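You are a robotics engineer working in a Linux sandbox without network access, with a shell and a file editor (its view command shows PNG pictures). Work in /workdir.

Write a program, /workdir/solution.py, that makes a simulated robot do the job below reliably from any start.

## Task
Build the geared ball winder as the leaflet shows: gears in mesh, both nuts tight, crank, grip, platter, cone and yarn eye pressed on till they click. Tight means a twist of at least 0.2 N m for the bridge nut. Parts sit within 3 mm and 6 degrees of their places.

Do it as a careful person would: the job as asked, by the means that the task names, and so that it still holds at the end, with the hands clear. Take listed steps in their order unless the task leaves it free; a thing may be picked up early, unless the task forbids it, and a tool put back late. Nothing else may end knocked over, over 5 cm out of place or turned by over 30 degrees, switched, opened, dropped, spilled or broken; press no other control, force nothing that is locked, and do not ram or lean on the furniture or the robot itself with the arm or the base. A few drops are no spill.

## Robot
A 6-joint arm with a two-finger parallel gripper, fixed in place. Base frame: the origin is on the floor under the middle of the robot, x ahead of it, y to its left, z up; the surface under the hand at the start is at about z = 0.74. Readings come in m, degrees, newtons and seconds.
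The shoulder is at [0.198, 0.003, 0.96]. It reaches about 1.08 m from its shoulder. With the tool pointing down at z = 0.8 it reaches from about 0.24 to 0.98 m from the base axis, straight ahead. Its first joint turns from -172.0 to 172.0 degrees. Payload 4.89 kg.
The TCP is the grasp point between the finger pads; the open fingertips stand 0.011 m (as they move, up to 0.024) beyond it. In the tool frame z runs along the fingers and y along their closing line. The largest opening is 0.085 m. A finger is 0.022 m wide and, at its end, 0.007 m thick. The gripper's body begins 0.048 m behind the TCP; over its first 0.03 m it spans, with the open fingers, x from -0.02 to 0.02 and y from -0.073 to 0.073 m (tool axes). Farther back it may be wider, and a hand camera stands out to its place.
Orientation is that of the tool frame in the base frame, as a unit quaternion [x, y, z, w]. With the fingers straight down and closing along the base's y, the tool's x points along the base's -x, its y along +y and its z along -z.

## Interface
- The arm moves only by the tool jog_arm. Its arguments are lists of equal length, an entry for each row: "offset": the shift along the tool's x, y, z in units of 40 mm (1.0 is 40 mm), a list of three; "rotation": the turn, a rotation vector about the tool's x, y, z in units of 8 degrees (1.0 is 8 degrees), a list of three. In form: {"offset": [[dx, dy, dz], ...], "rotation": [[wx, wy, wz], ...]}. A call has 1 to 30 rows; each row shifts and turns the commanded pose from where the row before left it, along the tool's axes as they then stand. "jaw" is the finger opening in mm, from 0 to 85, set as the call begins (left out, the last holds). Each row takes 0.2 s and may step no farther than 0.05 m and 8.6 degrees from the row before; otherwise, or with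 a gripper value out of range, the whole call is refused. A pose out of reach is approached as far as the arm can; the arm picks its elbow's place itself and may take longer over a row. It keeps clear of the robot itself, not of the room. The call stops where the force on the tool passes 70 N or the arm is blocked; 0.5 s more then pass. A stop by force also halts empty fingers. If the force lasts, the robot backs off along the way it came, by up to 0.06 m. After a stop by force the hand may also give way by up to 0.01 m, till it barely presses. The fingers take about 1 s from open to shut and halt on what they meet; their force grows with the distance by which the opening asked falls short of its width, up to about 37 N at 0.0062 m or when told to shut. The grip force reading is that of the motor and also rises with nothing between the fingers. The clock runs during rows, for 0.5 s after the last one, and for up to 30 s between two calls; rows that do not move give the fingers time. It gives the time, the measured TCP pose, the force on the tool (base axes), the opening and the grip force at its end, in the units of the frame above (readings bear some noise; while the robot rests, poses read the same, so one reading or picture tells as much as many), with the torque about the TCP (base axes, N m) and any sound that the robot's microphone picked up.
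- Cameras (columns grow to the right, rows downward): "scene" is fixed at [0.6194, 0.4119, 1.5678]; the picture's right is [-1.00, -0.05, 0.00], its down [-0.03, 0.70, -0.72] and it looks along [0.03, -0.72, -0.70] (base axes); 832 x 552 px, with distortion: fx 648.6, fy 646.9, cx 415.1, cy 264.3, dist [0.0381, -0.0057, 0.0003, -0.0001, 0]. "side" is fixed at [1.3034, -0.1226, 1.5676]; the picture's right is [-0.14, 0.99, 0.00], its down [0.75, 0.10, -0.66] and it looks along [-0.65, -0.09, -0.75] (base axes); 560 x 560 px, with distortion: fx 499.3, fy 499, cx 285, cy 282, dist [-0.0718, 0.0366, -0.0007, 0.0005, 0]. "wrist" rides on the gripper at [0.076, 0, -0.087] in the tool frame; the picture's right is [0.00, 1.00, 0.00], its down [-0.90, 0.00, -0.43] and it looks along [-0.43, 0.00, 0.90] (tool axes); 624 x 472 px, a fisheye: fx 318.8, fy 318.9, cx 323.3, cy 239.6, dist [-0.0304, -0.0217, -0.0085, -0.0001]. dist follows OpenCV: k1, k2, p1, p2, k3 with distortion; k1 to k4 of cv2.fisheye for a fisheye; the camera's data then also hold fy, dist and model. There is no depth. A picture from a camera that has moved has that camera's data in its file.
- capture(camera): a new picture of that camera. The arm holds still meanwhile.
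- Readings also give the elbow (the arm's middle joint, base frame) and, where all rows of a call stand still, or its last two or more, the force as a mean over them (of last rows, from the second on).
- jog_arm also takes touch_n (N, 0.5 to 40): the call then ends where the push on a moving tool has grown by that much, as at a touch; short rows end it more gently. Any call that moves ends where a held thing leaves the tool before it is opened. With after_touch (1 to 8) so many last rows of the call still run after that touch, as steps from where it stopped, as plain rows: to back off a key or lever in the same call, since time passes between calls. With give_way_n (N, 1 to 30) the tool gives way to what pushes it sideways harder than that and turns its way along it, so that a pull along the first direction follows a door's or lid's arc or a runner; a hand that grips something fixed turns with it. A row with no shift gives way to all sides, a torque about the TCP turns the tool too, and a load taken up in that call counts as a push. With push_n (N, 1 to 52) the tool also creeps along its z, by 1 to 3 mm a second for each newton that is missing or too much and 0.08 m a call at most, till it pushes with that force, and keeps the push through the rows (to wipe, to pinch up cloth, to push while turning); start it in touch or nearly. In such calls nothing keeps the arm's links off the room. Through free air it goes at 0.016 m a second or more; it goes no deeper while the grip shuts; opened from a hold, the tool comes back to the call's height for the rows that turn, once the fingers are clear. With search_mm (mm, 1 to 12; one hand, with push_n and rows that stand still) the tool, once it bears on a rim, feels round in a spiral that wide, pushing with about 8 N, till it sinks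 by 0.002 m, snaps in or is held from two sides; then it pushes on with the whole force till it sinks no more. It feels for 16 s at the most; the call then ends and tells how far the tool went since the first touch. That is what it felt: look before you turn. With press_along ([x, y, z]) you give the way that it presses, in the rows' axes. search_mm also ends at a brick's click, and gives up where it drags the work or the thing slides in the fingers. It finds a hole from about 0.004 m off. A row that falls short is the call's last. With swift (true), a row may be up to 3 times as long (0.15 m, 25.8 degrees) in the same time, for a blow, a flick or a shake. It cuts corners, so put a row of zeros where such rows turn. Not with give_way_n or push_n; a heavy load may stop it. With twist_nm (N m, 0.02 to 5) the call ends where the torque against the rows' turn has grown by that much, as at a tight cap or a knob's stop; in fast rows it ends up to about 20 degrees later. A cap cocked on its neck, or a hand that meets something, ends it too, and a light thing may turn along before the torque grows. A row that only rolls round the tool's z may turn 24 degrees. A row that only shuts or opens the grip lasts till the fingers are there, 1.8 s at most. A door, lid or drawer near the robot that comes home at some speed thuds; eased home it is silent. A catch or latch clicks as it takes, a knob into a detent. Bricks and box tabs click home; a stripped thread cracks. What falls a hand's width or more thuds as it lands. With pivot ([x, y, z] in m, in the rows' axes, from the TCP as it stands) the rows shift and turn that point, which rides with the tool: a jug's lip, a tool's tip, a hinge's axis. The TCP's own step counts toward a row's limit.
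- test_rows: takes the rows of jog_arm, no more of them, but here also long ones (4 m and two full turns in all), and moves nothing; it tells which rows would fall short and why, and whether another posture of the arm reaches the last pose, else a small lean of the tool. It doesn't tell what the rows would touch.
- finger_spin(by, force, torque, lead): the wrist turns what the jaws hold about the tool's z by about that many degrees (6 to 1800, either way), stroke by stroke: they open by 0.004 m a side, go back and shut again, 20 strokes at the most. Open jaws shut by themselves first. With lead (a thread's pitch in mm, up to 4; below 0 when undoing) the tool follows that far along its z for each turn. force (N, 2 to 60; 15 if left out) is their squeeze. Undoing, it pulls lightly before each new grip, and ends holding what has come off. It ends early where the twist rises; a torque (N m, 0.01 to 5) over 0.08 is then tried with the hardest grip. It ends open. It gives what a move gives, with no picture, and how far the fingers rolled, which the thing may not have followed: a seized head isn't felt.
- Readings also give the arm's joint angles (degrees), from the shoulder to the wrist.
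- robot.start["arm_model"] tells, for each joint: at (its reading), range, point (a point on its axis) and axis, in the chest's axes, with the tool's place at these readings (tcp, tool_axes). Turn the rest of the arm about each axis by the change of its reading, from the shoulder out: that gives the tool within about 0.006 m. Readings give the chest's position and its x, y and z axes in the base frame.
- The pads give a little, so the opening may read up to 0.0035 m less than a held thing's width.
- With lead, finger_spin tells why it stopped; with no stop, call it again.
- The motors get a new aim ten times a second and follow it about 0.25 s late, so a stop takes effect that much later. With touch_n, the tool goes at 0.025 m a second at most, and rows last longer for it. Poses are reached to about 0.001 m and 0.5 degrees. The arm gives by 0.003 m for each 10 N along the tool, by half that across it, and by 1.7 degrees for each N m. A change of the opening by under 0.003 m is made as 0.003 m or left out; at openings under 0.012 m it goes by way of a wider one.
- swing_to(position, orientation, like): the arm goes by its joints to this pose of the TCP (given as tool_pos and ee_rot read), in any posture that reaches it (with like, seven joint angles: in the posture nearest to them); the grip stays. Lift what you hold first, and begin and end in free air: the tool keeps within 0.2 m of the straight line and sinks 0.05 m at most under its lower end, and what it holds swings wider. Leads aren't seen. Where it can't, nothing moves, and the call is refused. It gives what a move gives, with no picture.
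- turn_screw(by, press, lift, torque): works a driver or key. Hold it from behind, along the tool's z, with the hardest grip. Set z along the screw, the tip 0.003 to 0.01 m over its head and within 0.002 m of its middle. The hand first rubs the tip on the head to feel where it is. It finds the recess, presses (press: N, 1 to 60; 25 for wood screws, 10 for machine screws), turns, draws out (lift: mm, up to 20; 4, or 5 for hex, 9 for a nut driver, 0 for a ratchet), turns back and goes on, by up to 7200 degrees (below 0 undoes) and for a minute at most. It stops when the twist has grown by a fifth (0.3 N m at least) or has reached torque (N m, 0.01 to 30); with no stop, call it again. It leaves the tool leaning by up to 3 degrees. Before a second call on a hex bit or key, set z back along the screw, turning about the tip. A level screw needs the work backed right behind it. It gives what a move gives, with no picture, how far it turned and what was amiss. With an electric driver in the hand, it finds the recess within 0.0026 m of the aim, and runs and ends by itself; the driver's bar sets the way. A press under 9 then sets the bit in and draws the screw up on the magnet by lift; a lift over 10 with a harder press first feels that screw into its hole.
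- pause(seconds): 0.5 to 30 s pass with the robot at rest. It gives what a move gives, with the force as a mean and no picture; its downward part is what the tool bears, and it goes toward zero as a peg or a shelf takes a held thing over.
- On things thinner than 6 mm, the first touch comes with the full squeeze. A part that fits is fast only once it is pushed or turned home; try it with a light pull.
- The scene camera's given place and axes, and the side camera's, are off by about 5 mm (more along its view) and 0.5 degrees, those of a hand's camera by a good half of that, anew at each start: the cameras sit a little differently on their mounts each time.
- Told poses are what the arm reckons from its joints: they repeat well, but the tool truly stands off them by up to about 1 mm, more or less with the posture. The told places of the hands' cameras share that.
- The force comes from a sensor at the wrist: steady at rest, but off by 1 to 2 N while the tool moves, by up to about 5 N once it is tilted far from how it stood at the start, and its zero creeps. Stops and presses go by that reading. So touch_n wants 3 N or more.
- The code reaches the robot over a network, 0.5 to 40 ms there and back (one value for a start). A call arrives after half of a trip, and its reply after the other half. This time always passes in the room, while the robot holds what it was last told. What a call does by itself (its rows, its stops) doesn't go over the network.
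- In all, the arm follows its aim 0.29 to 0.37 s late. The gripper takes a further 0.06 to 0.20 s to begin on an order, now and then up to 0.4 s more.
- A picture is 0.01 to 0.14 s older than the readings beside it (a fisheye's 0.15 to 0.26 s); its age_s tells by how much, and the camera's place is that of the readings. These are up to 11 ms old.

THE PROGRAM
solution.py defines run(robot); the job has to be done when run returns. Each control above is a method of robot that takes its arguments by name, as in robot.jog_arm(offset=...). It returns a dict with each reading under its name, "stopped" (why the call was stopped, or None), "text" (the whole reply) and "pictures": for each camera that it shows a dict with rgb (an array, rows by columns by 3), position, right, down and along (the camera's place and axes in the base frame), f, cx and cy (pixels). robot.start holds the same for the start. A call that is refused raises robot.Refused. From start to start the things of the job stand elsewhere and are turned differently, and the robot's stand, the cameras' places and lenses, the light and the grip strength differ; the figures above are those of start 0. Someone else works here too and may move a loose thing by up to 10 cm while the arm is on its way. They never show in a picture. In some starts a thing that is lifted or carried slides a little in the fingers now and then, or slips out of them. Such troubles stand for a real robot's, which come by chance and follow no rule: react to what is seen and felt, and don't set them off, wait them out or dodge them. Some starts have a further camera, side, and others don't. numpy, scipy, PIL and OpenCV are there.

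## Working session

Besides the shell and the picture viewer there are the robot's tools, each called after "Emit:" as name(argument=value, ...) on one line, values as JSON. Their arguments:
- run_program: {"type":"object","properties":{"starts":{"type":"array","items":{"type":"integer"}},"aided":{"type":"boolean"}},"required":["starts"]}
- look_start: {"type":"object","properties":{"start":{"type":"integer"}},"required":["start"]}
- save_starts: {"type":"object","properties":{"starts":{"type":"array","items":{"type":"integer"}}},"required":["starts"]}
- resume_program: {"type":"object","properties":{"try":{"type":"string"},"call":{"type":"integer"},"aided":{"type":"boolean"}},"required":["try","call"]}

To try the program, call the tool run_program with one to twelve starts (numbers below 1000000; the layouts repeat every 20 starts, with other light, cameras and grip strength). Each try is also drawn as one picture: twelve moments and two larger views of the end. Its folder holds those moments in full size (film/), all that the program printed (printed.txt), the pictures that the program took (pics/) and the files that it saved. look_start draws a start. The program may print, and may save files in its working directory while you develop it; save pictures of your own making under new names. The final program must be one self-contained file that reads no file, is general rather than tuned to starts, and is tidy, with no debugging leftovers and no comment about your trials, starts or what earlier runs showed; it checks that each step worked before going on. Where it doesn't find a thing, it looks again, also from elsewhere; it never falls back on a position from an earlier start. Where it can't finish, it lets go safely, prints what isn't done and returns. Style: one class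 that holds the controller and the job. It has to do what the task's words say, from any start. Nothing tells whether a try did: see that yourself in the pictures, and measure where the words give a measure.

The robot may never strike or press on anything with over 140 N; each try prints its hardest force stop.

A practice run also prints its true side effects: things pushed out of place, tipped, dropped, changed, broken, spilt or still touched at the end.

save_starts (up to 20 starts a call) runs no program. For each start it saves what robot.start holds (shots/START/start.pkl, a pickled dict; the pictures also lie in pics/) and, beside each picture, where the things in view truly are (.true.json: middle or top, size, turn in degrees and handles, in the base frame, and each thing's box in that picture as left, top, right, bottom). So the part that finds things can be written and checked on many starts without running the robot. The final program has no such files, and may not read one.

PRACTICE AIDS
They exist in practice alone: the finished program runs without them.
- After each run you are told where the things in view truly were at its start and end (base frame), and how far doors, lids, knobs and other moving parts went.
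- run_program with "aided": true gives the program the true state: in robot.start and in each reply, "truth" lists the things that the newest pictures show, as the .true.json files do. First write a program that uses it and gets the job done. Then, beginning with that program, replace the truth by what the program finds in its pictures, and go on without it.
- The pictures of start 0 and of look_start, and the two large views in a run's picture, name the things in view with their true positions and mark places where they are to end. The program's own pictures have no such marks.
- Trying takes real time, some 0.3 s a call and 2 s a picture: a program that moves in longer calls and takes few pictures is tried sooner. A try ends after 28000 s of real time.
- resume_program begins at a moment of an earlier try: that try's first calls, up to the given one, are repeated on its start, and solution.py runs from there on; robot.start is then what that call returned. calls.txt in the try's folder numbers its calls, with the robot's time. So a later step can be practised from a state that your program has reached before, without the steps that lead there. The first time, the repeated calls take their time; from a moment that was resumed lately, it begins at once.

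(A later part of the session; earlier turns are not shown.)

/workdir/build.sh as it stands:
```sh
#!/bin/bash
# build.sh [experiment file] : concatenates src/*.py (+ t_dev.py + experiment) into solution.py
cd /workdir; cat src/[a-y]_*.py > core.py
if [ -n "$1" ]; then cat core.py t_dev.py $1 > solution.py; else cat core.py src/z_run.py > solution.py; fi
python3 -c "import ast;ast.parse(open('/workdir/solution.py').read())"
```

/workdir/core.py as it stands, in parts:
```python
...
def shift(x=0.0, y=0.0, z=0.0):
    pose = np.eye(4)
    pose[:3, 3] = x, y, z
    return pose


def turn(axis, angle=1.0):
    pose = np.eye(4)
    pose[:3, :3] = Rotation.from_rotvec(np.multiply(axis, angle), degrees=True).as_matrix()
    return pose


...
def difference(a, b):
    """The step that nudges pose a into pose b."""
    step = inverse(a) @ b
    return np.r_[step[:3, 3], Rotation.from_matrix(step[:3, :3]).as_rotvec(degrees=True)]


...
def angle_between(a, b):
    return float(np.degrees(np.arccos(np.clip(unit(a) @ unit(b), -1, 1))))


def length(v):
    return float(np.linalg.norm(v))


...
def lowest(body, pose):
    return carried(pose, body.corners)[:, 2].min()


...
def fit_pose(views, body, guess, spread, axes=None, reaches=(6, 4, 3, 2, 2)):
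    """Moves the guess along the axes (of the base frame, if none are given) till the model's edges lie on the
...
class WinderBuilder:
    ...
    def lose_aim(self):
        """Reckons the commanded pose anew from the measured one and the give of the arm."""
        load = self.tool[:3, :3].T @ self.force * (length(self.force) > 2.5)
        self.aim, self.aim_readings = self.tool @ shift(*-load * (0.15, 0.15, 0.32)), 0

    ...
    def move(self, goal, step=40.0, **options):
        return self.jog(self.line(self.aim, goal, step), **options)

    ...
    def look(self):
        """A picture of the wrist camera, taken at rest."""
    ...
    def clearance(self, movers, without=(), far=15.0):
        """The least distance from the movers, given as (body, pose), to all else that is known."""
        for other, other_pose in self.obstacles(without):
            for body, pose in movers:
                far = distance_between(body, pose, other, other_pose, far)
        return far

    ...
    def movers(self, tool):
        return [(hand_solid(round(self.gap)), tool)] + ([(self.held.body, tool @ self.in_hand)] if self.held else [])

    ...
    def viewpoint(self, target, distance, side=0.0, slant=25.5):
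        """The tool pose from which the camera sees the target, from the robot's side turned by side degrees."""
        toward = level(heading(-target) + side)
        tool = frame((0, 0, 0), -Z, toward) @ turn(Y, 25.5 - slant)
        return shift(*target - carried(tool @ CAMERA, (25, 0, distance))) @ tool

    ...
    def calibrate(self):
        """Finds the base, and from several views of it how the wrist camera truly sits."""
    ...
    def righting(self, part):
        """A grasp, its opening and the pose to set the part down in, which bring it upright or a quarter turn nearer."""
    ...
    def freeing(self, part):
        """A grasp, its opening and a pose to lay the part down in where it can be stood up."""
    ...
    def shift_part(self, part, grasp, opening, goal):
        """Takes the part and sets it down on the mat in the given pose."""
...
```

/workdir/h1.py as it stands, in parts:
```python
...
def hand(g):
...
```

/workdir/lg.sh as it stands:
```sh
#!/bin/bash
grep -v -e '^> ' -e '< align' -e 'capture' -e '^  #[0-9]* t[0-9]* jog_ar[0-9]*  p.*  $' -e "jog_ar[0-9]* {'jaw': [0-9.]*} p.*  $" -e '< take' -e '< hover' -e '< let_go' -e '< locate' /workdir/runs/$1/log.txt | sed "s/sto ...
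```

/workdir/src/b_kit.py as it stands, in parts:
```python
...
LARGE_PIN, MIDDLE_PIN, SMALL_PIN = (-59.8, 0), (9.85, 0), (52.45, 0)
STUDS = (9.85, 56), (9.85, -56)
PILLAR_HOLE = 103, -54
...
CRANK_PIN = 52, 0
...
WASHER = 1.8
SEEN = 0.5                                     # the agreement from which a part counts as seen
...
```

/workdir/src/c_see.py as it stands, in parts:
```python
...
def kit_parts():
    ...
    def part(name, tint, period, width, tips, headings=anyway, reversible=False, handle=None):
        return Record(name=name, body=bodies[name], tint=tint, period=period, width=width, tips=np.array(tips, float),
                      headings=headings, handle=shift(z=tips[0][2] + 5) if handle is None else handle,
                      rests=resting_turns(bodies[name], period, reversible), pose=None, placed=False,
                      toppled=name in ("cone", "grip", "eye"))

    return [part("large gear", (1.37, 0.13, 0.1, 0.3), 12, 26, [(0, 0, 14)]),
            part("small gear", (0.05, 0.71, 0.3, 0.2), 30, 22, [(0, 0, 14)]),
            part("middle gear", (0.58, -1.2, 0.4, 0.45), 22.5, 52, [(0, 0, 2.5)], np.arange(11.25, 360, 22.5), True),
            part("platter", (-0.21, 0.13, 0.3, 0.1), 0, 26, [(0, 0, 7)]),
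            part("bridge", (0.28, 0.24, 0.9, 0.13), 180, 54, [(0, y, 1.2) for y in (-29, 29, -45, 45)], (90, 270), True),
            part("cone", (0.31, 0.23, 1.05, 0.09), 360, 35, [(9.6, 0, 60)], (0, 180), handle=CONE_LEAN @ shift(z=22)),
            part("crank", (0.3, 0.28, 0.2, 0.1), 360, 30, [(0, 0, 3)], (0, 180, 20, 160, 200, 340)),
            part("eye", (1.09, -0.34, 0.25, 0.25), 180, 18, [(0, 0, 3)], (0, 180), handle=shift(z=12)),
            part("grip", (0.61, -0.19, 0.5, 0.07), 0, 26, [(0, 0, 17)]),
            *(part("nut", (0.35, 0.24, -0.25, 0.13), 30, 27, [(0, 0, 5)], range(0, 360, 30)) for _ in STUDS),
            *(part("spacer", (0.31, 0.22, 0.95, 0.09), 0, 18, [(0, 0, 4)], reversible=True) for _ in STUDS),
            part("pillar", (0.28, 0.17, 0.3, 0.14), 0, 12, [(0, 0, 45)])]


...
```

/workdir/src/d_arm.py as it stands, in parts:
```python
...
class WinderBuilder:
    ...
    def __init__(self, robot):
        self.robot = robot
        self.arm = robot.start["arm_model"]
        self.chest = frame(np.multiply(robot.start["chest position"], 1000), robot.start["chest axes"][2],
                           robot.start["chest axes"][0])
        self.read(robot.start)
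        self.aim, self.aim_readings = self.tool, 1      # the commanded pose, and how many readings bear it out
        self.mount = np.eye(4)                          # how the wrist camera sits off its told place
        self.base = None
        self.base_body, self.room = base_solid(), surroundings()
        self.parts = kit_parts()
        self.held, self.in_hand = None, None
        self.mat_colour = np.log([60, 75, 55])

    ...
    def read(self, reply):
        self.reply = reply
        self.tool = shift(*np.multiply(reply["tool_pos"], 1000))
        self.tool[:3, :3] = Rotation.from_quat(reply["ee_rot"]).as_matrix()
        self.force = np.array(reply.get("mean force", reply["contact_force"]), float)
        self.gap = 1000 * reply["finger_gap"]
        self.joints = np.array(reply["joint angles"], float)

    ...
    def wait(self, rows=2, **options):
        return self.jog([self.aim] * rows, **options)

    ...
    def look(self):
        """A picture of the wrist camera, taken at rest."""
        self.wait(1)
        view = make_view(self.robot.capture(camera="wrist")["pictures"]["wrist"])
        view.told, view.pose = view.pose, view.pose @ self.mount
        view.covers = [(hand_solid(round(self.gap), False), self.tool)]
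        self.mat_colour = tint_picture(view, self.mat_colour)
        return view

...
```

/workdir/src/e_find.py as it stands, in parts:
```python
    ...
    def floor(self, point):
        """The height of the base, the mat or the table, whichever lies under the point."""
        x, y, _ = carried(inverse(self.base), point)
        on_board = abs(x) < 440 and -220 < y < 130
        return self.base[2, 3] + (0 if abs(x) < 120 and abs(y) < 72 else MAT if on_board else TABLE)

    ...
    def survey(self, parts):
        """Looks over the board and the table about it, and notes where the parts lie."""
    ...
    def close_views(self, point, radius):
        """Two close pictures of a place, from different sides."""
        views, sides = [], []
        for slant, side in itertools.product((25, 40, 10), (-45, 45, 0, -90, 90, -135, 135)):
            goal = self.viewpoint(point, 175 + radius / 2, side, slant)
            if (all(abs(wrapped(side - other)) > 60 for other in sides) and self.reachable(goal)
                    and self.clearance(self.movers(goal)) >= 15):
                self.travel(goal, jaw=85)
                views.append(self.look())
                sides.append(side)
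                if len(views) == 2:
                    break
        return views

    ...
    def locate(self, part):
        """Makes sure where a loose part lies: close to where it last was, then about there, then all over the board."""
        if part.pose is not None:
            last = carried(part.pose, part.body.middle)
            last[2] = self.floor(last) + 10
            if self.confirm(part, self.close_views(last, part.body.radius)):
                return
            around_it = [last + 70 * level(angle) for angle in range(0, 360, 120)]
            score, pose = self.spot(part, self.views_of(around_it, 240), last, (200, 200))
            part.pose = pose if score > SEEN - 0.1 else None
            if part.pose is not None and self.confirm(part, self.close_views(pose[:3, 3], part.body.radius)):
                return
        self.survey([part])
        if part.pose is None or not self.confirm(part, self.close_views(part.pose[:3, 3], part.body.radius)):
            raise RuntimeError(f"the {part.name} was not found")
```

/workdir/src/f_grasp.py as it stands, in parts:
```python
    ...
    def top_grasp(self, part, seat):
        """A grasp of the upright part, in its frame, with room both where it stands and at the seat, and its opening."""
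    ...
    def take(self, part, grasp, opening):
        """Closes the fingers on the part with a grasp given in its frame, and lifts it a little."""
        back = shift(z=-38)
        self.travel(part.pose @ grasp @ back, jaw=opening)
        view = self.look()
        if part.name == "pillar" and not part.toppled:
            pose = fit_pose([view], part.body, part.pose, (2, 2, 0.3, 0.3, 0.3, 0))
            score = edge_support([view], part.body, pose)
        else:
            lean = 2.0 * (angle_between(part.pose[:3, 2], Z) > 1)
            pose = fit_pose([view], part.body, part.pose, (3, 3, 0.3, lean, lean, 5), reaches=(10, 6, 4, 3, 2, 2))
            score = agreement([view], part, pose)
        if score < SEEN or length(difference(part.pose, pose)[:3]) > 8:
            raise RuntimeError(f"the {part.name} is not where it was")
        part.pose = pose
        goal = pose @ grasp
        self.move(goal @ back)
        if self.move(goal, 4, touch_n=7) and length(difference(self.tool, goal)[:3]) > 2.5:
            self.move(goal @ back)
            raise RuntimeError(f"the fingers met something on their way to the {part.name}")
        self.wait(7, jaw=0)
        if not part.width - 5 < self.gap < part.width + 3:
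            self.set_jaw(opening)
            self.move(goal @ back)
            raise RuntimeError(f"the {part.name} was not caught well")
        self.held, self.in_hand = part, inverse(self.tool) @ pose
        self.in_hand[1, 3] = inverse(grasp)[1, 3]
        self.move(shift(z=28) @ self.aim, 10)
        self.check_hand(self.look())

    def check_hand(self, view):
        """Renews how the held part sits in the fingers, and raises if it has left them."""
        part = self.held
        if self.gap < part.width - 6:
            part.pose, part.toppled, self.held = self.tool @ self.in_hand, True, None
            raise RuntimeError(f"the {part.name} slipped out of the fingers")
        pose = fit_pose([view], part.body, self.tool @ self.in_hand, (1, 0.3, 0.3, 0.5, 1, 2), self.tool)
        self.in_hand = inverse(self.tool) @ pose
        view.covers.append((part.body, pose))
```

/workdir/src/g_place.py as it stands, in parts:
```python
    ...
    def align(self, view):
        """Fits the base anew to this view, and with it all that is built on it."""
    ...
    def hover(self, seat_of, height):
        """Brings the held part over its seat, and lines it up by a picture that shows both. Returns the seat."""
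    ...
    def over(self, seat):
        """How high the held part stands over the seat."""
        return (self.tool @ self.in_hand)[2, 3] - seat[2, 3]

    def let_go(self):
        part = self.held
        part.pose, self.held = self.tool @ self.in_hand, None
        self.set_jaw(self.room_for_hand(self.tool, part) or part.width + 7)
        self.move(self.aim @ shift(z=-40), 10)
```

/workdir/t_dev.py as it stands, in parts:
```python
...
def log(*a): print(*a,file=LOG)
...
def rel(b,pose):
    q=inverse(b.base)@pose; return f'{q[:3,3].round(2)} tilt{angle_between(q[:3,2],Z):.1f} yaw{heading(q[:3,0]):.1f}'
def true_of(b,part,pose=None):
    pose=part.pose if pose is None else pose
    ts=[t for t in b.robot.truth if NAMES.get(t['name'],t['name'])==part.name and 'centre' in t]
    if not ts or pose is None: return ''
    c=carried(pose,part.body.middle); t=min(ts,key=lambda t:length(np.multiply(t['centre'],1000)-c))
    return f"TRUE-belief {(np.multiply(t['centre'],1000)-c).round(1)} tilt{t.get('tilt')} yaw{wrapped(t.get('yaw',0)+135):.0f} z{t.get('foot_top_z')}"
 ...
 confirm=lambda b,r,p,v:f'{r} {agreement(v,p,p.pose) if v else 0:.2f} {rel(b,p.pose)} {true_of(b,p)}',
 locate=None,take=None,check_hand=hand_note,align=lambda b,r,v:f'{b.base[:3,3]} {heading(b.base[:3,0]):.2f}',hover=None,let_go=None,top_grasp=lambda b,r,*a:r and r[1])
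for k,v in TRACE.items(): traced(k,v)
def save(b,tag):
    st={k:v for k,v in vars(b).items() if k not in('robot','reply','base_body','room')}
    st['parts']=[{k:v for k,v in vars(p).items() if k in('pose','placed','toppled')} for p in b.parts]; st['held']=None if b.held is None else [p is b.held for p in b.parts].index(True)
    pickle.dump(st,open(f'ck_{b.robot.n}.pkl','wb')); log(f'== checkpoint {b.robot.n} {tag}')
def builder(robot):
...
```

```bash
cd /workdir && grep -e '^  #' runs/013_start1/log.txt | tail -7 | cut -c1-150; ls runs/013_start1/pics | tail -4; python3 -c "
import cv2,glob,numpy as np
f=sorted(glob.glob('runs/013_start1/pics/*wrist.png'))[-2:]
g=sorted(glob.glob('runs/013_start1/film/*'))[-3]
a=np.hstack([cv2.imread(x) for x in f]); cv2.imwrite('v/a.png',a)"
```

```text
  #261 t538 jog_ar1  p[424.9 -39.4  37.5] F[-5.3  0.5  1.3] g50.8   
  #262 capture
  #263 t539 jog_ar1  p[423.4 -37.8  35.6] F[-5.5  0.5  1. ] g50.8   
  #264 t542 jog_ar10 {'touch_n': 7} p[399.8 -50.    9.4] F[-5.4  0.5  1.2] g50.8   
  #265 t544 jog_ar7 {'jaw': 0} p[399.8 -50.    9.6] F[-5.6  0.2  1.7] g38.9   
  #266 t546 jog_ar3 {'jaw': 51.0} p[399.9 -50.    9.6] F[-5.5  0.3  1.4] g51.2   
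  #267 t547 jog_ar1  p[424.  -38.3  35.3] F[-5.5  0.6  1. ] g51.2   
301_wrist.json
301_wrist.png
304_wrist.json
304_wrist.png
```

View /workdir/v/a.png

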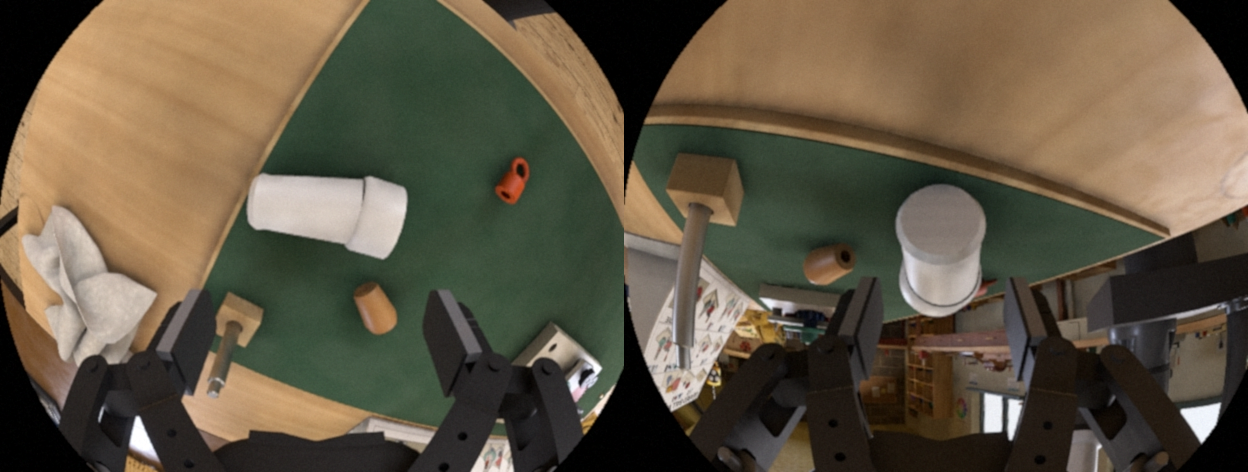

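```bash
cd /workdir && python3 - <<'E'
s=open('src/c_see.py').read()
s=s.replace('360, 35, [(9.6','360, 37, [(9.6')
open('src/c_see.py','w').write(s)
s=open('src/f_grasp.py').read()
s=s.replace('self.gap < part.width + 3','self.gap < part.width + 4')
open('src/f_grasp.py','w').write(s)
s=open('src/d_arm.py').read()
s=s.replace('''        self.read(robot.start)
''','''        self.tare = np.zeros(3)                         # what the force reads in free air
        self.read(robot.start)
''')
s=s.replace('''reply["contact_force"]), float)''','''reply["contact_force"]), float) - self.tare''')
s=s.replace('''        self.wait(1)
        view =''','''        self.wait(1)
        self.tare, self.force = self.tare + self.force, np.zeros(3)
        view =''')
open('src/d_arm.py','w').write(s)
E
./build.sh x3.py
```

```text
(no output)
```

Emit:
resume_program(try="012_start1", call=253, aided=true)

```text
start 1: the program ran to its end; ended at 589 s after 46 calls; force stops 0; side effects: none; picture: runs/014_start1/film.png
truly, at the start (base frame, m): large gear middle [0.826, -0.131, 0.766], turned -35.0 degrees; middle gear middle [0.628, -0.008, 0.754], turned 129.0 degrees; small gear middle [0.729, 0.011, 0.766], turned 175.0 degrees; gear bridge middle [0.887, -0.003, 0.76], turned -135.0 degrees; bridge spacer middle [0.514, -0.194, 0.755], turned -100.0 degrees; bridge spacer middle [0.583, -0.041, 0.755], turned 71.0 degrees; guide pillar middle [0.371, -0.576, 0.792], turned -135.0 degrees; bridge nut middle [0.52, -0.128, 0.756], turned 169.0 degrees; bridge nut middle [0.685, -0.111, 0.756], turned -56.0 degrees; winder crank middle [0.375, -0.316, 0.761], turned -67.0 degrees; crank grip middle [0.383, -0.467, 0.76], turned -91.0 degrees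; cone platter middle [0.499, -0.442, 0.758], turned -135.0 degrees; winding cone middle [0.292, -0.486, 0.769], turned -30.0 degrees; yarn eye middle [0.305, -0.346, 0.756], turned -146.0 degrees; cream napkin middle [0.343, -0.755, 0.762], its own corners [[0.451, -0.764, 0.741], [0.337, -0.822, 0.741], [0.273, -0.848, 0.741], [0.36, -0.696, 0.785]], 24% lying open
truly, at the end (base frame, m): large gear middle [0.65, -0.205, 0.789], turned -39.0 degrees; small gear middle [0.571, -0.285, 0.789], turned 165.0 degrees; gear bridge middle [0.601, -0.254, 0.788], turned -135.0 degrees; bridge spacer middle [0.561, -0.214, 0.776], turned 52.0 degrees; guide pillar middle [0.372, -0.576, 0.792], turned -135.0 degrees; bridge nut middle [0.561, -0.214, 0.799], turned 131.0 degrees; bridge nut middle [0.685, -0.111, 0.756], turned -56.0 degrees; winder crank middle [0.667, -0.188, 0.81], turned -134.0 degrees; crank grip middle [0.383, -0.467, 0.76], turned -91.0 degrees; cone platter middle [0.571, -0.285, 0.808], turned -118.0 degrees; winding cone middle [0.426, -0.348, 0.792], turned -147.0 degrees; yarn eye middle [0.305, -0.346, 0.756], turned -146.0 degrees; ball winder kit board middle [0.576, -0.216, 0.753], turned -135.0 degrees; ball winder base middle [0.608, -0.247, 0.777], turned -135.0 degrees; ball winder leaflet middle [0.776, -0.415, 0.873], turned -135.0 degrees; cream napkin middle [0.343, -0.755, 0.762], its own corners [[0.451, -0.764, 0.741], [0.337, -0.822, 0.741], [0.273, -0.848, 0.741], [0.36, -0.696, 0.785]], 24% lying open
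*a,**k)
           ~^^^^^^^^^^^^^
  File "solution.py", line 992, in check_hand
    raise RuntimeError(f"the {part.name} slipped out of the fingers")
RuntimeError: the cone slipped out of the fingers
```

```bash
cd /workdir && ./lg.sh 014_start1
```

```text
< spot 2s 0.93 [350.98 -69.99   2.67] tilt92.2 yaw105.5
< confirm 2s True 0.93 [350.98 -69.99   2.67] tilt92.2 yaw105.5 TRUE-belief [ 0.7  0.5 -0.2] tilt92 yaw105 z[0.739, 0.799]
righting True 0.0824899673461914
plan [  3.53   9.81  51.81 111.82 -80.77  39.37] 53 [197.22 -59.24 -21.  ] tilt0.0 yaw-15.2 leans 45.000000000085954 48.127445202652815
  #264 t542 jog_ar10 {'touch_n': 7} p[399.6 -50.5   9.2] F[-5.2  0.3  1.2] g52.7   
< check_hand 0s in_hand [-32.1   -3.41  42.96] axis[ 0.72  0.18 -0.67] x-73.6 agree 0.79 TRUE-belief [ 0.6 -0.5  0.8] tilt92 yaw106 z[0.766, 0.827]
< check_hand 0s in_hand [-32.88  -4.7   43.25] axis[ 0.72  0.18 -0.67] x-73.7 agree 0.86 TRUE-belief [0.5 0.3 0.6] tilt0 yaw-14 z[0.76, 0.847]
  #273 t556 jog_ar7 {'touch_n': 3} p[202.4 -49.4  31.9] F[-2.3 -1.   1.9] g38.9 TOUCH7  
< confirm 0s False 0.00 [197.16 -58.48 -21.6 ] tilt0.2 yaw-15.3 TRUE-belief [0.6 0.7 1.2] tilt0 yaw-15 z[0.748, 0.835]
< spot 2s 0.85 [197.42 -58.52 -20.94] tilt0.0 yaw-15.2
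< spot 2s 0.85 [197.39 -58.45 -21.1 ] tilt0.0 yaw-15.3
< confirm 2s True 0.85 [197.39 -58.45 -21.1 ] tilt0.0 yaw-15.3 TRUE-belief [0.7 1.  0.7] tilt0 yaw-15 z[0.748, 0.835]
== checkpoint 290 stood cone
< top_grasp 0s 53
  #295 t585 jog_ar10 {'touch_n': 7} p[207.1 -60.9  62. ] F[ 0.  -1.   0.2] g53.1   
< check_hand RAISED RuntimeError('the cone slipped out of the fingers')
Traceback (most recent call last):
  File "solution.py", line 1192, in run
    press(b,P['cone'][0],lambda:b.base@shift(*SMALL_PIN,WASHER+26+5),16)
    ~~~~~^^^^^^^^^^^^^^^^^^^^^^^^^^^^^^^^^^^^^^^^^^^^^^^^^^^^^^^^^^^^^^^
  File "solution.py", line 1168, in press
    g=b.top_grasp(part,seat_of()); b.take(part,*g)
                                   ~~~~~~^^^^^^^^^
  File "solution.py", line 1139, in g
    try: r=f(self,*a,**k)
           ~^^^^^^^^^^^^^
  File "solution.py", line 985, in take
    self.check_hand(self.look())
    ~~~~~~~~~~~~~~~^^^^^^^^^^^^^
  File "solution.py", line 1139, in g
    try: r=f(self,*a,**k)
           ~^^^^^^^^^^^^^
  File "solution.py", line 992, in check_hand
    raise RuntimeError(f"the {part.name} slipped out of the fingers")
RuntimeError: the cone slipped out of the fingers
```

```bash
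cd /workdir && grep -e '^  #' runs/014_start1/log.txt | tail -7 | cut -c1-150; python3 -c "
import cv2,glob,numpy as np
f=sorted(glob.glob('runs/014_start1/pics/*wrist.png')); print(f)
a=np.hstack([cv2.imread(x) for x in f[-2:]]); b=np.hstack([cv2.imread(x) for x in f[3:5]]); cv2.imwrite('v/a.png',np.vstack([b,a]))"
```

```text
  #293 capture
  #294 t582 jog_ar1  p[206.9 -61.  100.1] F[ 0.2 -0.7 -0.4] g53.1   
  #295 t585 jog_ar10 {'touch_n': 7} p[207.1 -60.9  62. ] F[ 0.  -1.   0.2] g53.1   
  #296 t587 jog_ar7 {'jaw': 0} p[207.1 -60.9  62.2] F[-0.  -0.8  0.5] g36.3   
  #297 t589 jog_ar3  p[207.1 -60.8  90.2] F[ 0.1 -0.7 -0.3] g0.4 stopped in row 3: the held thing left the tool; the commanded pose is now the measure
  #298 t590 jog_ar1  p[207.2 -60.7  90.1] F[-0.2 -0.8 -0.3] g0.0   
  #299 capture
['runs/014_start1/pics/296_wrist.png', 'runs/014_start1/pics/299_wrist.png', 'runs/014_start1/pics/302_wrist.png', 'runs/014_start1/pics/305_wrist.png', 'runs/014_start1/pics/311_wrist.png', 'runs/014_start1/pics/315_wrist.png', 'runs/014_start1/pics/322_wrist.png', 'runs/014_start1/pics/325_wrist.png', 'runs/014_start1/pics/328_wrist.png', 'runs/014_start1/pics/331_wrist.png', 'runs/014_start1/pics/334_wrist.png', 'runs/014_start1/pics/337_wrist.png', 'runs/014_start1/pics/344_wrist.png']
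```

View /workdir/v/a.png

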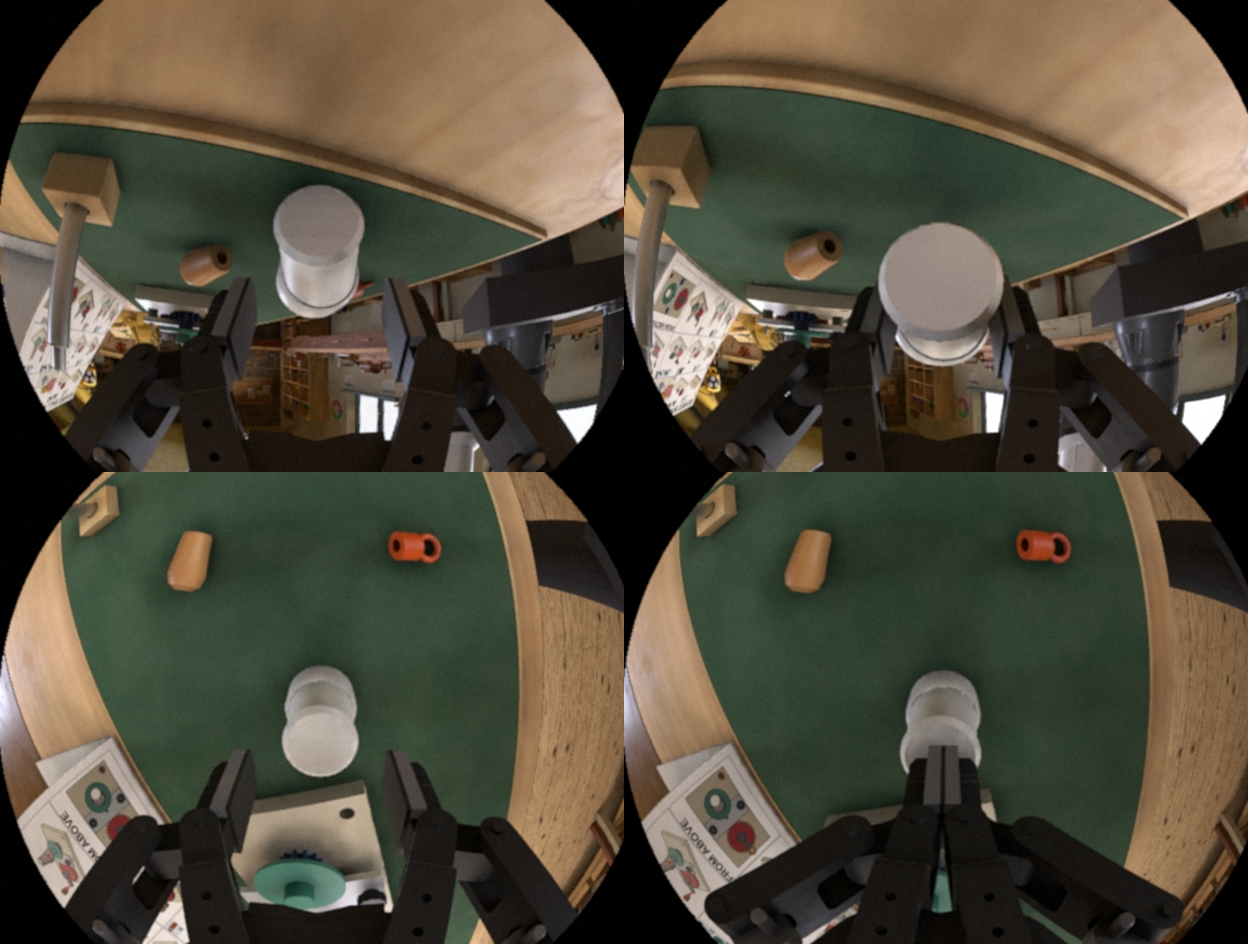

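```bash
cd /workdir && python3 - <<'E'
s=open('src/e_find.py').read()
s=s.replace('''            last[2] = self.floor(last) + 10
''','''            last[2] += self.floor(last) - lowest(part.body, part.pose)
''')
s=s.replace('''        for slant, side in itertools.product((25, 40, 10), (-45, 45, 0, -90, 90, -135, 135)):
            goal = self.viewpoint(point, 175 + radius / 2, side, slant)
''','''        for distance, slant, side in itertools.product((175, 225), (25, 40, 10), (-45, 45, 0, -90, 90, -135, 135)):
            goal = self.viewpoint(point, distance + radius / 2, side, slant)
''')
open('src/e_find.py','w').write(s)
s=open('src/f_grasp.py').read()
s=s.replace('''        self.move(shift(z=28) @ self.aim, 10)
        self.check_hand(self.look())
''','''        lifts = [shift(z=height) @ self.aim for height in (20, 30, 45, 60)]
        self.move(next((up for up in lifts if self.clearance(self.movers(up)[1:], far=6.0) > 5), lifts[-1]), 10)
        self.check_hand(self.look())
''')
s=s.replace('''            part.pose, part.toppled, self.held = self.tool @ self.in_hand, True, None
''','')
open('src/f_grasp.py','w').write(s)
s=open('src/g_place.py').read()
s=s.replace('''    def let_go(self):''','''    def push(self, force, rows=7, **options):
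        """Presses straight down with this force. Tells whether something clicked."""
        self.wait(rows, push_n=force, press_along=(-self.aim[2, :3]).tolist(), **options)
        return "snap" in str(self.reply.get("heard"))

    def insert(self, seat, slack):
        """Lowers the held part till it is within the slack of its seat, feeling for the hole if it meets a rim."""
        for _ in range(3):
            self.move(shift(z=-self.over(seat) - 2) @ self.aim, 2.5, touch_n=6)
            if self.over(seat) > slack and self.gap > self.held.width - 6:
                self.push(9, search_mm=3)
                self.move(self.tool)
            if self.over(seat) <= slack:
                return
        raise RuntimeError(f"the {self.held.name} did not go down onto its seat")

    def click(self, seat):
        """Presses the held part home, harder and harder till it clicks or slides in the fingers."""
        clicked = False
        for force in 12, 19, 25, 31, 38:
            clicked = self.push(force)
            if clicked or self.over(seat) < -3.5:
                break
        self.move(self.tool)
        return clicked

    def let_go(self):''')
open('src/g_place.py','w').write(s)
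E
cat > src/i_job.py <<'E'

    # ------------------------------------------------------------ the job

    def fetch(self, part, seat):
        """Gets the part into the hand, upright and held from above."""
        for _ in range(5):
            if part.pose is None or part.toppled or part.doubtful:
                self.locate(part)
            part.toppled, part.doubtful = angle_between(part.pose[:3, 2], Z) > 25, True
            plan = None if part.toppled else self.top_grasp(part, seat)
            if plan:
                return self.take(part, *plan)
            plan = (part.toppled and self.righting(part)) or self.freeing(part)
            if not plan:
                raise RuntimeError(f"there is no room to take the {part.name}")
            self.shift_part(part, *plan)
        raise RuntimeError(f"the {part.name} could not be stood up")

    def recover(self):
        """After a setback: notes a lost part, or lifts a held one clear, and raises the hand."""
        self.wait(2)
        if self.held and self.gap < self.held.width - 6:
            self.held.pose, self.held.toppled, self.held = self.tool @ self.in_hand, True, None
        rises = [shift(z=height) @ self.aim for height in range(0, 100, 10)]
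        self.move(next((up for up in rises if self.clearance(self.movers(up)) > 12), rises[-1]), 10)

    def seated(self, part, seat):
        """Checks by a picture that a part which has been let go sits on its seat, and notes its pose."""
        view = self.look()
        self.align(view)
        view.covers += [(other.body, other.pose) for other in self.parts if other.placed]
        part.pose = fit_pose([view], part.body, part.pose, (1, 1, 1, 1, 1, 3))
        return True

    def fit_part(self, part, seat_of, lead, kind="loose"):
        for attempt in range(6):
            try:
                if self.held is None:
                    self.fetch(part, seat_of())
                seat = self.hover(seat_of, lead + 5)
                self.insert(seat, {"loose": 2.0, "click": 3.0, "nut": 7.5}[kind])
                if kind == "click" and not self.click(seat):
                    print("NO CLICK", part.name)
                if kind == "nut":
                    self.screw_down(seat)
                self.let_go()
                self.seated(part, seat)
                part.placed = True
                return
            except RuntimeError as trouble:
                self.recover()
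        raise RuntimeError(f"the {part.name} is not fitted")

    def screw_down(self, seat):
        self.push(5, 4)
        for _ in range(4):
            self.read(self.robot.finger_spin(by=1200, force=20, torque=0.35, lead=1.0))
            self.lose_aim()
            if self.reply["stopped"]:
                return

    def steps(self):
        named = {part.name: part for part in self.parts}
        spacers, nuts = ([part for part in self.parts if part.name == name] for name in ("spacer", "nut"))

        def on_base(place, height, angle=0.0):
            return lambda: self.base @ shift(*place, height) @ turn(Z, angle)

        return [(named["large gear"], on_base(LARGE_PIN, WASHER), 30),
                (named["small gear"], on_base(SMALL_PIN, WASHER), 30),
                (named["middle gear"], on_base(MIDDLE_PIN, WASHER, 11.25), 21),
                *((spacer, on_base(stud, 0), 39) for spacer, stud in zip(spacers, STUDS)),
                (named["bridge"], on_base(MIDDLE_PIN, 14.6), 24),
                *((nut, on_base(stud, 22.6), 17, "nut") for nut, stud in zip(nuts, STUDS[::-1])),
                (named["platter"], on_base(SMALL_PIN, WASHER + 26), 10, "click"),
                (named["crank"], on_base(LARGE_PIN, WASHER + 26, 180), 10, "click"),
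                (named["cone"], on_base(SMALL_PIN, WASHER + 31), 16, "click"),
                (named["grip"], lambda: named["crank"].pose @ shift(*CRANK_PIN, 10), 16, "click"),
                (named["pillar"], on_base(PILLAR_HOLE, -14), 14, "click"),
                (named["eye"], lambda: named["pillar"].pose @ shift(z=73), 12, "click")]
E
sed -i 's/pose=None, placed=False,$/pose=None, placed=False, doubtful=False,/' src/c_see.py
python3 - <<'E'
s=open('/workdir/t_dev.py').read()
s=s.replace("top_grasp=lambda b,r,*a:r and r[1])","top_grasp=lambda b,r,*a:r and r[1],\n insert=lambda b,r,seat,*a:f'over {b.over(seat):.1f} {rel(b,b.tool@b.in_hand)}',click=lambda b,r,seat:f'{r} over {b.over(seat):.1f}',\n seated=lambda b,r,p,*a:f'{r} {rel(b,p.pose)} {true_of(b,p)}',recover=None,\n righting=lambda b,r,p:r and f'{r[1]} leans {angle_between((p.pose@r[0])[:3,2],-Z):.0f} {angle_between((r[2]@r[0])[:3,2],-Z):.0f} {rel(b,r[2])}',freeing=lambda b,r,p:r and rel(b,r[2]))")
s=s.replace("('pose','placed','toppled')","('pose','placed','toppled','doubtful')")
open('/workdir/t_dev.py','w').write(s)
E
cat > x4.py <<'E'
def run(robot):
    b,resumed=builder(robot)
    try:
        if not resumed:
            b.calibrate(); b.survey(b.parts); save(b,'survey')
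        for st in b.steps():
            if st[0].placed or (resumed and st[0].name=='nut' and os.path.exists('/workdir/skipnut')): continue
            b.fit_part(*st); save(b,st[0].name)
    except Exception: log(traceback.format_exc()); print(traceback.format_exc()[-100:])
E
touch skipnut; ./build.sh x4.py; echo "014_start1 290" > resume.txt
```

```text
(no output)
```

Emit:
resume_program(try="014_start1", call=290, aided=true)

```text
start 1: the program ran to its end; ended at 740 s after 100 calls; force stops 0; side effects: none; picture: runs/015_start1/film.png
truly, at the start (base frame, m): large gear middle [0.826, -0.131, 0.766], turned -35.0 degrees; middle gear middle [0.628, -0.008, 0.754], turned 129.0 degrees; small gear middle [0.729, 0.011, 0.766], turned 175.0 degrees; gear bridge middle [0.887, -0.003, 0.76], turned -135.0 degrees; bridge spacer middle [0.514, -0.194, 0.755], turned -100.0 degrees; bridge spacer middle [0.583, -0.041, 0.755], turned 71.0 degrees; guide pillar middle [0.371, -0.576, 0.792], turned -135.0 degrees; bridge nut middle [0.52, -0.128, 0.756], turned 169.0 degrees; bridge nut middle [0.685, -0.111, 0.756], turned -56.0 degrees; winder crank middle [0.375, -0.316, 0.761], turned -67.0 degrees; crank grip middle [0.383, -0.467, 0.76], turned -91.0 degrees; cone platter middle [0.499, -0.442, 0.758], turned -135.0 degrees; winding cone middle [0.292, -0.486, 0.769], turned -30.0 degrees; yarn eye middle [0.305, -0.346, 0.756], turned -146.0 degrees; cream napkin middle [0.343, -0.755, 0.762], its own corners [[0.451, -0.764, 0.741], [0.337, -0.822, 0.741], [0.273, -0.848, 0.741], [0.36, -0.696, 0.785]], 24% lying open
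truly, at the end (base frame, m): large gear middle [0.65, -0.205, 0.789], turned -39.0 degrees; small gear middle [0.571, -0.284, 0.789], turned 166.0 degrees; gear bridge middle [0.601, -0.254, 0.788], turned -135.0 degrees; bridge spacer middle [0.562, -0.214, 0.776], turned 52.0 degrees; guide pillar middle [0.372, -0.576, 0.792], turned -135.0 degrees; bridge nut middle [0.561, -0.214, 0.799], turned 131.0 degrees; bridge nut middle [0.685, -0.111, 0.756], turned -56.0 degrees; winder crank middle [0.667, -0.188, 0.81], turned -134.0 degrees; crank grip middle [0.383, -0.467, 0.76], turned -91.0 degrees; cone platter middle [0.571, -0.284, 0.808], turned -118.0 degrees; winding cone middle [0.569, -0.286, 0.846], turned -135.0 degrees; yarn eye middle [0.305, -0.346, 0.756], turned -146.0 degrees; ball winder base middle [0.608, -0.247, 0.777], turned -135.0 degrees; ball winder kit board middle [0.576, -0.216, 0.753], turned -135.0 degrees; cream napkin middle [0.343, -0.755, 0.762], its own corners [[0.451, -0.764, 0.741], [0.337, -0.822, 0.741], [0.273, -0.848, 0.741], [0.36, -0.696, 0.785]], 24% lying open; ball winder leaflet middle [0.776, -0.415, 0.873], turned -135.0 degrees
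_part
    raise RuntimeError(f"the {part.name} is not fitted")
RuntimeError: the grip is not fitted
```

```bash
cd /workdir && ./lg.sh 015_start1 170
```

```text
< spot 2s 0.84 [197.43 -58.5  -21.12] tilt0.0 yaw-14.6
< confirm 2s True 0.84 [197.43 -58.5  -21.12] tilt0.0 yaw-14.6 TRUE-belief [0.7 1.  0.8] tilt0 yaw-15 z[0.748, 0.835]
< top_grasp 0s 53
  #301 t593 jog_ar10 {'touch_n': 7} p[207.3 -60.6  62.3] F[-0.2 -1.   0.2] g53.1   
< check_hand 0s in_hand [-9.89 -0.4  83.81] axis[-0.  0. -1.] x-0.4 agree 0.82 TRUE-belief [1.5 0.6 0.3] tilt0 yaw-15 z[0.768, 0.855]
< check_hand 0s in_hand [-10.22   0.13  84.12] axis[-0.01  0.   -1.  ] x-0.1 agree 0.61 TRUE-belief [0.5 0.8 0.5] tilt0 yaw0 z[0.824, 0.911]
  #310 t605 jog_ar10 {'touch_n': 6} p[ 63.8   0.7 117.9] F[-0.4 -0.6  0.8] g36.3 TOUCH10  
< insert 2s over 1.1 [52.9   0.41 33.86] tilt0.2 yaw-0.4
  #311 t607 jog_ar7 {'push_n': 12, 'press_along': [0.01, -0.0, 1.0]} p[ 63.8   1.1 117.6] F[-1.5  0.2 10.5] g36.3   
  #312 t609 jog_ar7 {'push_n': 19, 'press_along': [0.01, -0.0, 1.0]} p[ 63.9   0.7 117.1] F[-2.2  0.6 17.7] g36.3   
  #313 t611 jog_ar7 {'push_n': 25, 'press_along': [0.01, 0.0, 1.0]} p[ 63.8   1.  116.4] F[-3.3  1.6 23.9] g36.3  {'heard': 'snap'} 
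< click 6s True over -0.2
< seated 1s True [51.76  0.28 32.96] tilt0.3 yaw0.6 TRUE-belief [0.4 1.1 0.6] tilt0 yaw0 z[0.802, 0.889]
== checkpoint 318 cone
< spot 0s 0.93 [330.1  -13.79 -12.89] tilt80.1 yaw144.7
< confirm 0s True 0.93 [330.1  -13.79 -12.89] tilt80.1 yaw144.7 TRUE-belief [0.7 0.8 0.7] tilt83 yaw44 z[0.741, 0.779]
< righting 0s 42 leans 45 35 [320.   0. -21.] tilt0.0 yaw-105.2
< recover 1s 
< spot 0s 0.90 [330.04 -13.72 -12.91] tilt80.2 yaw150.7
< confirm 0s True 0.90 [330.03 -13.71 -12.98] tilt80.0 yaw140.8 TRUE-belief [0.6 0.9 0.8] tilt83 yaw44 z[0.741, 0.779]
< righting 0s 42 leans 45 35 [320.   0. -21.] tilt0.0 yaw-105.2
< recover 1s 
< spot 0s 0.92 [329.97 -14.05 -12.52] tilt80.6 yaw148.4
< confirm 0s True 0.92 [329.97 -14.05 -12.52] tilt80.6 yaw148.4 TRUE-belief [0.7 0.6 0.5] tilt83 yaw44 z[0.741, 0.779]
< righting 0s 42 leans 45 36 [320.   0. -21.] tilt0.0 yaw-105.2
< recover 1s 
< spot 0s 0.90 [330.24 -13.97 -11.97] tilt81.2 yaw147.2
< confirm 0s True 0.90 [330.23 -13.97 -12.04] tilt81.0 yaw140.5 TRUE-belief [0.9 0.8 0.2] tilt83 yaw44 z[0.741, 0.779]
< righting 0s 42 leans 45 36 [320.   0. -21.] tilt0.0 yaw-105.2
< recover 0s 
< spot 0s 0.93 [330.08 -13.78 -13.01] tilt80.1 yaw146.5
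< confirm 0s True 0.93 [330.08 -13.78 -13.01] tilt80.1 yaw146.5 TRUE-belief [0.7 0.8 0.8] tilt83 yaw44 z[0.741, 0.779]
< righting 0s 42 leans 45 35 [320.   0. -21.] tilt0.0 yaw-105.2
< recover 0s 
< spot 0s 0.93 [330.07 -13.97 -12.12] tilt80.8 yaw145.2
< confirm 0s True 0.93 [330.07 -13.97 -12.12] tilt80.8 yaw145.2 TRUE-belief [0.8 0.7 0.1] tilt83 yaw44 z[0.741, 0.779]
< righting 1s 42 leans 45 36 [320.   0. -21.] tilt0.0 yaw-105.2
< recover 1s 
Traceback (most recent call last):
  File "solution.py", line 1283, in run
    b.fit_part(*st); save(b,st[0].name)
    ~~~~~~~~~~^^^^^
  File "solution.py", line 1182, in fit_part
    raise RuntimeError(f"the {part.name} is not fitted")
RuntimeError: the grip is not fitted
```

```bash
cd /workdir && sed -i "s/-e '< take' -e '< hover' -e '< let_go' -e '< locate'/-e '< take [0-9]' -e '< hover [0-9]' -e '< let_go [0-9]' -e '< locate [0-9]'/" lg.sh && grep -A9 '> take grip' runs/015_start1/log.txt | head -12 | cut -c1-220
```

```text
> take grip
  #325 t634 jog_ar30 {'jaw': 42} p[280.3  16.9  41.3] F[ 2.4 -1.7  0.5] g42.4   
  #326 t636 jog_ar6 {'jaw': 42} p[274.9  17.9  32. ] F[ 3.3 -2.   0.7] g42.4   
  #327 t637 jog_ar1  p[275.   17.9  32.2] F[ 3.2 -2.   0.4] g42.4   
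  #328 capture
< take RAISED RuntimeError('the grip is not where it was')
> recover
  #329 t638 jog_ar2  p[275.   17.9  32.2] F[ 3.2 -2.   0.4] g42.4   
  #330 t639 jog_ar1  p[275.   17.9  32.2] F[ 3.2 -2.   0.4] g42.4   
< recover 1s 
--
> take grip
```

```bash
cd /workdir && cat > pic.py <<'E'
"""pic.py run n1 n2 ... : wrist pictures after those calls (by order of captures in log) side by side"""
import sys,re,glob,cv2,numpy as np
def files(run):
    caps=[int(m) for m in re.findall(r'#(\d+) capture',open(f'/workdir/runs/{run}/log.txt').read())]
    f=sorted(glob.glob(f'/workdir/runs/{run}/pics/*.png'),key=lambda x:int(x.split('/')[-1].split('_')[0]))
    f=[x for x in f if not x.split('/')[-1].startswith('000')]
    return dict(zip(caps,f[-len(caps):]))
if __name__=='__main__':
    F=files(sys.argv[1]); ims=[cv2.resize(cv2.imread(F[int(n)]),(624,472)) for n in sys.argv[2:]]
    ims=[(255*(i/255.)**.8).astype(np.uint8) for i in ims]
    while len(ims)%2: ims.append(ims[0]*0)
    cv2.imwrite('/workdir/v/a.png',np.vstack([np.hstack(ims[i:i+2]) for i in range(0,len(ims),2)]))
E
python3 pic.py 015_start1 328 308
```

```text
(no output)
```

View /workdir/v/a.png

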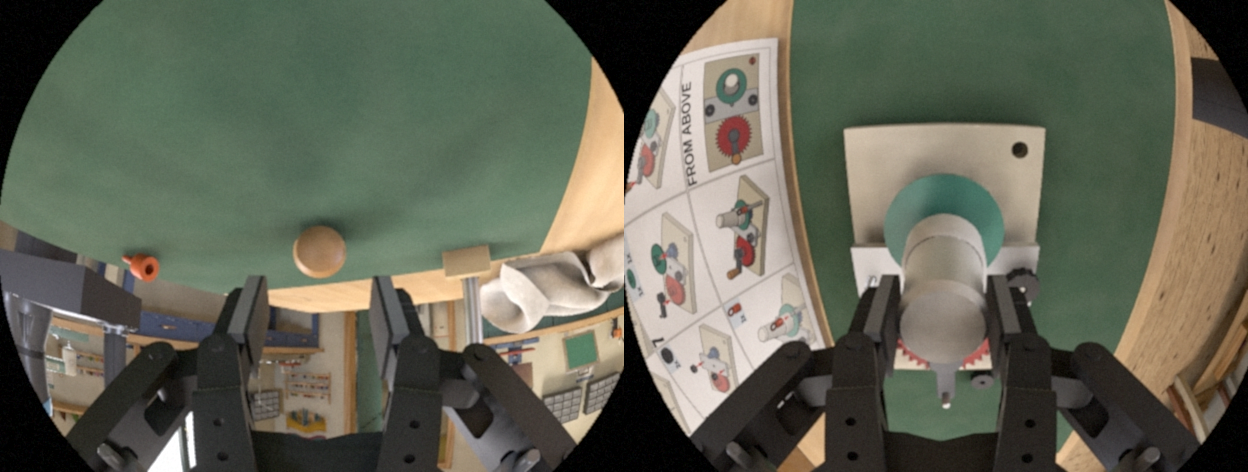

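```bash
cd /workdir && python3 - <<'E'
s=open('src/f_grasp.py').read()
a=s.index('        if part.name == "pillar" and not part.toppled'); b=s.index("            raise RuntimeError(f\"the {part.name} is not where it was\")")
s=s[:a]+'''        lean = 1.5 * (angle_between(part.pose[:3, 2], Z) > 1)
        pose = fit_pose([view], part.body, part.pose, (2, 2, 0.3, lean, lean, 4), reaches=(8, 6, 4, 3, 2, 2))
        if edge_support([view], part.body, pose) < SEEN or length(difference(part.pose, pose)[:3]) > 8:
'''+s[b:]
open('src/f_grasp.py','w').write(s)
s=open('t_dev.py').read()
s=s.replace("def save(b,tag):","""_es=edge_support
def edge_support(*a,**k):
    import sys
    r=_es(*a,**k); c=sys._getframe(1).f_code.co_name
    if c not in('agreement','<lambda>'): log(f'    support in {c} {r:.2f}')
    return r
def save(b,tag):""")
open('t_dev.py','w').write(s)
E
./build.sh x4.py; echo "015_start1 318" > resume.txt
```

```text
(no output)
```

Emit:
resume_program(try="015_start1", call=318, aided=true)

```text
start 1: the program ran to its end; ended at 1298 s after 378 calls; force stops 0; side effects: winder eye is still touched; picture: runs/016_start1/film.png
truly, at the start (base frame, m): large gear middle [0.826, -0.131, 0.766], turned -35.0 degrees; middle gear middle [0.628, -0.008, 0.754], turned 129.0 degrees; small gear middle [0.729, 0.011, 0.766], turned 175.0 degrees; gear bridge middle [0.887, -0.003, 0.76], turned -135.0 degrees; bridge spacer middle [0.514, -0.194, 0.755], turned -100.0 degrees; bridge spacer middle [0.583, -0.041, 0.755], turned 71.0 degrees; guide pillar middle [0.371, -0.576, 0.792], turned -135.0 degrees; bridge nut middle [0.52, -0.128, 0.756], turned 169.0 degrees; bridge nut middle [0.685, -0.111, 0.756], turned -56.0 degrees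; winder crank middle [0.375, -0.316, 0.761], turned -67.0 degrees; crank grip middle [0.383, -0.467, 0.76], turned -91.0 degrees; cone platter middle [0.499, -0.442, 0.758], turned -135.0 degrees; winding cone middle [0.292, -0.486, 0.769], turned -30.0 degrees; yarn eye middle [0.305, -0.346, 0.756], turned -146.0 degrees; cream napkin middle [0.343, -0.755, 0.762], its own corners [[0.451, -0.764, 0.741], [0.337, -0.822, 0.741], [0.273, -0.848, 0.741], [0.36, -0.696, 0.785]], 24% lying open
truly, at the end (base frame, m): large gear middle [0.651, -0.205, 0.789], turned -39.0 degrees; small gear middle [0.572, -0.284, 0.789], turned 166.0 degrees; gear bridge middle [0.601, -0.254, 0.788], turned -135.0 degrees; bridge spacer middle [0.562, -0.214, 0.776], turned 52.0 degrees; guide pillar middle [0.497, -0.282, 0.795], turned -113.0 degrees; bridge nut middle [0.562, -0.215, 0.799], turned 131.0 degrees; bridge nut middle [0.685, -0.111, 0.756], turned -56.0 degrees; winder crank middle [0.667, -0.189, 0.81], turned -135.0 degrees; crank grip middle [0.687, -0.168, 0.827], turned -12.0 degrees; cone platter middle [0.572, -0.285, 0.808], turned -118.0 degrees; winding cone middle [0.57, -0.287, 0.846], turned -135.0 degrees; yarn eye middle [0.493, -0.286, 0.865], turned 75.0 degrees; ball winder base middle [0.608, -0.247, 0.777], turned -135.0 degrees; ball winder kit board middle [0.577, -0.216, 0.753], turned -135.0 degrees; ball winder leaflet middle [0.776, -0.415, 0.873], turned -135.0 degrees
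NO CLICK pillar
t_part
    raise RuntimeError(f"the {part.name} is not fitted")
RuntimeError: the eye is not fitted
```

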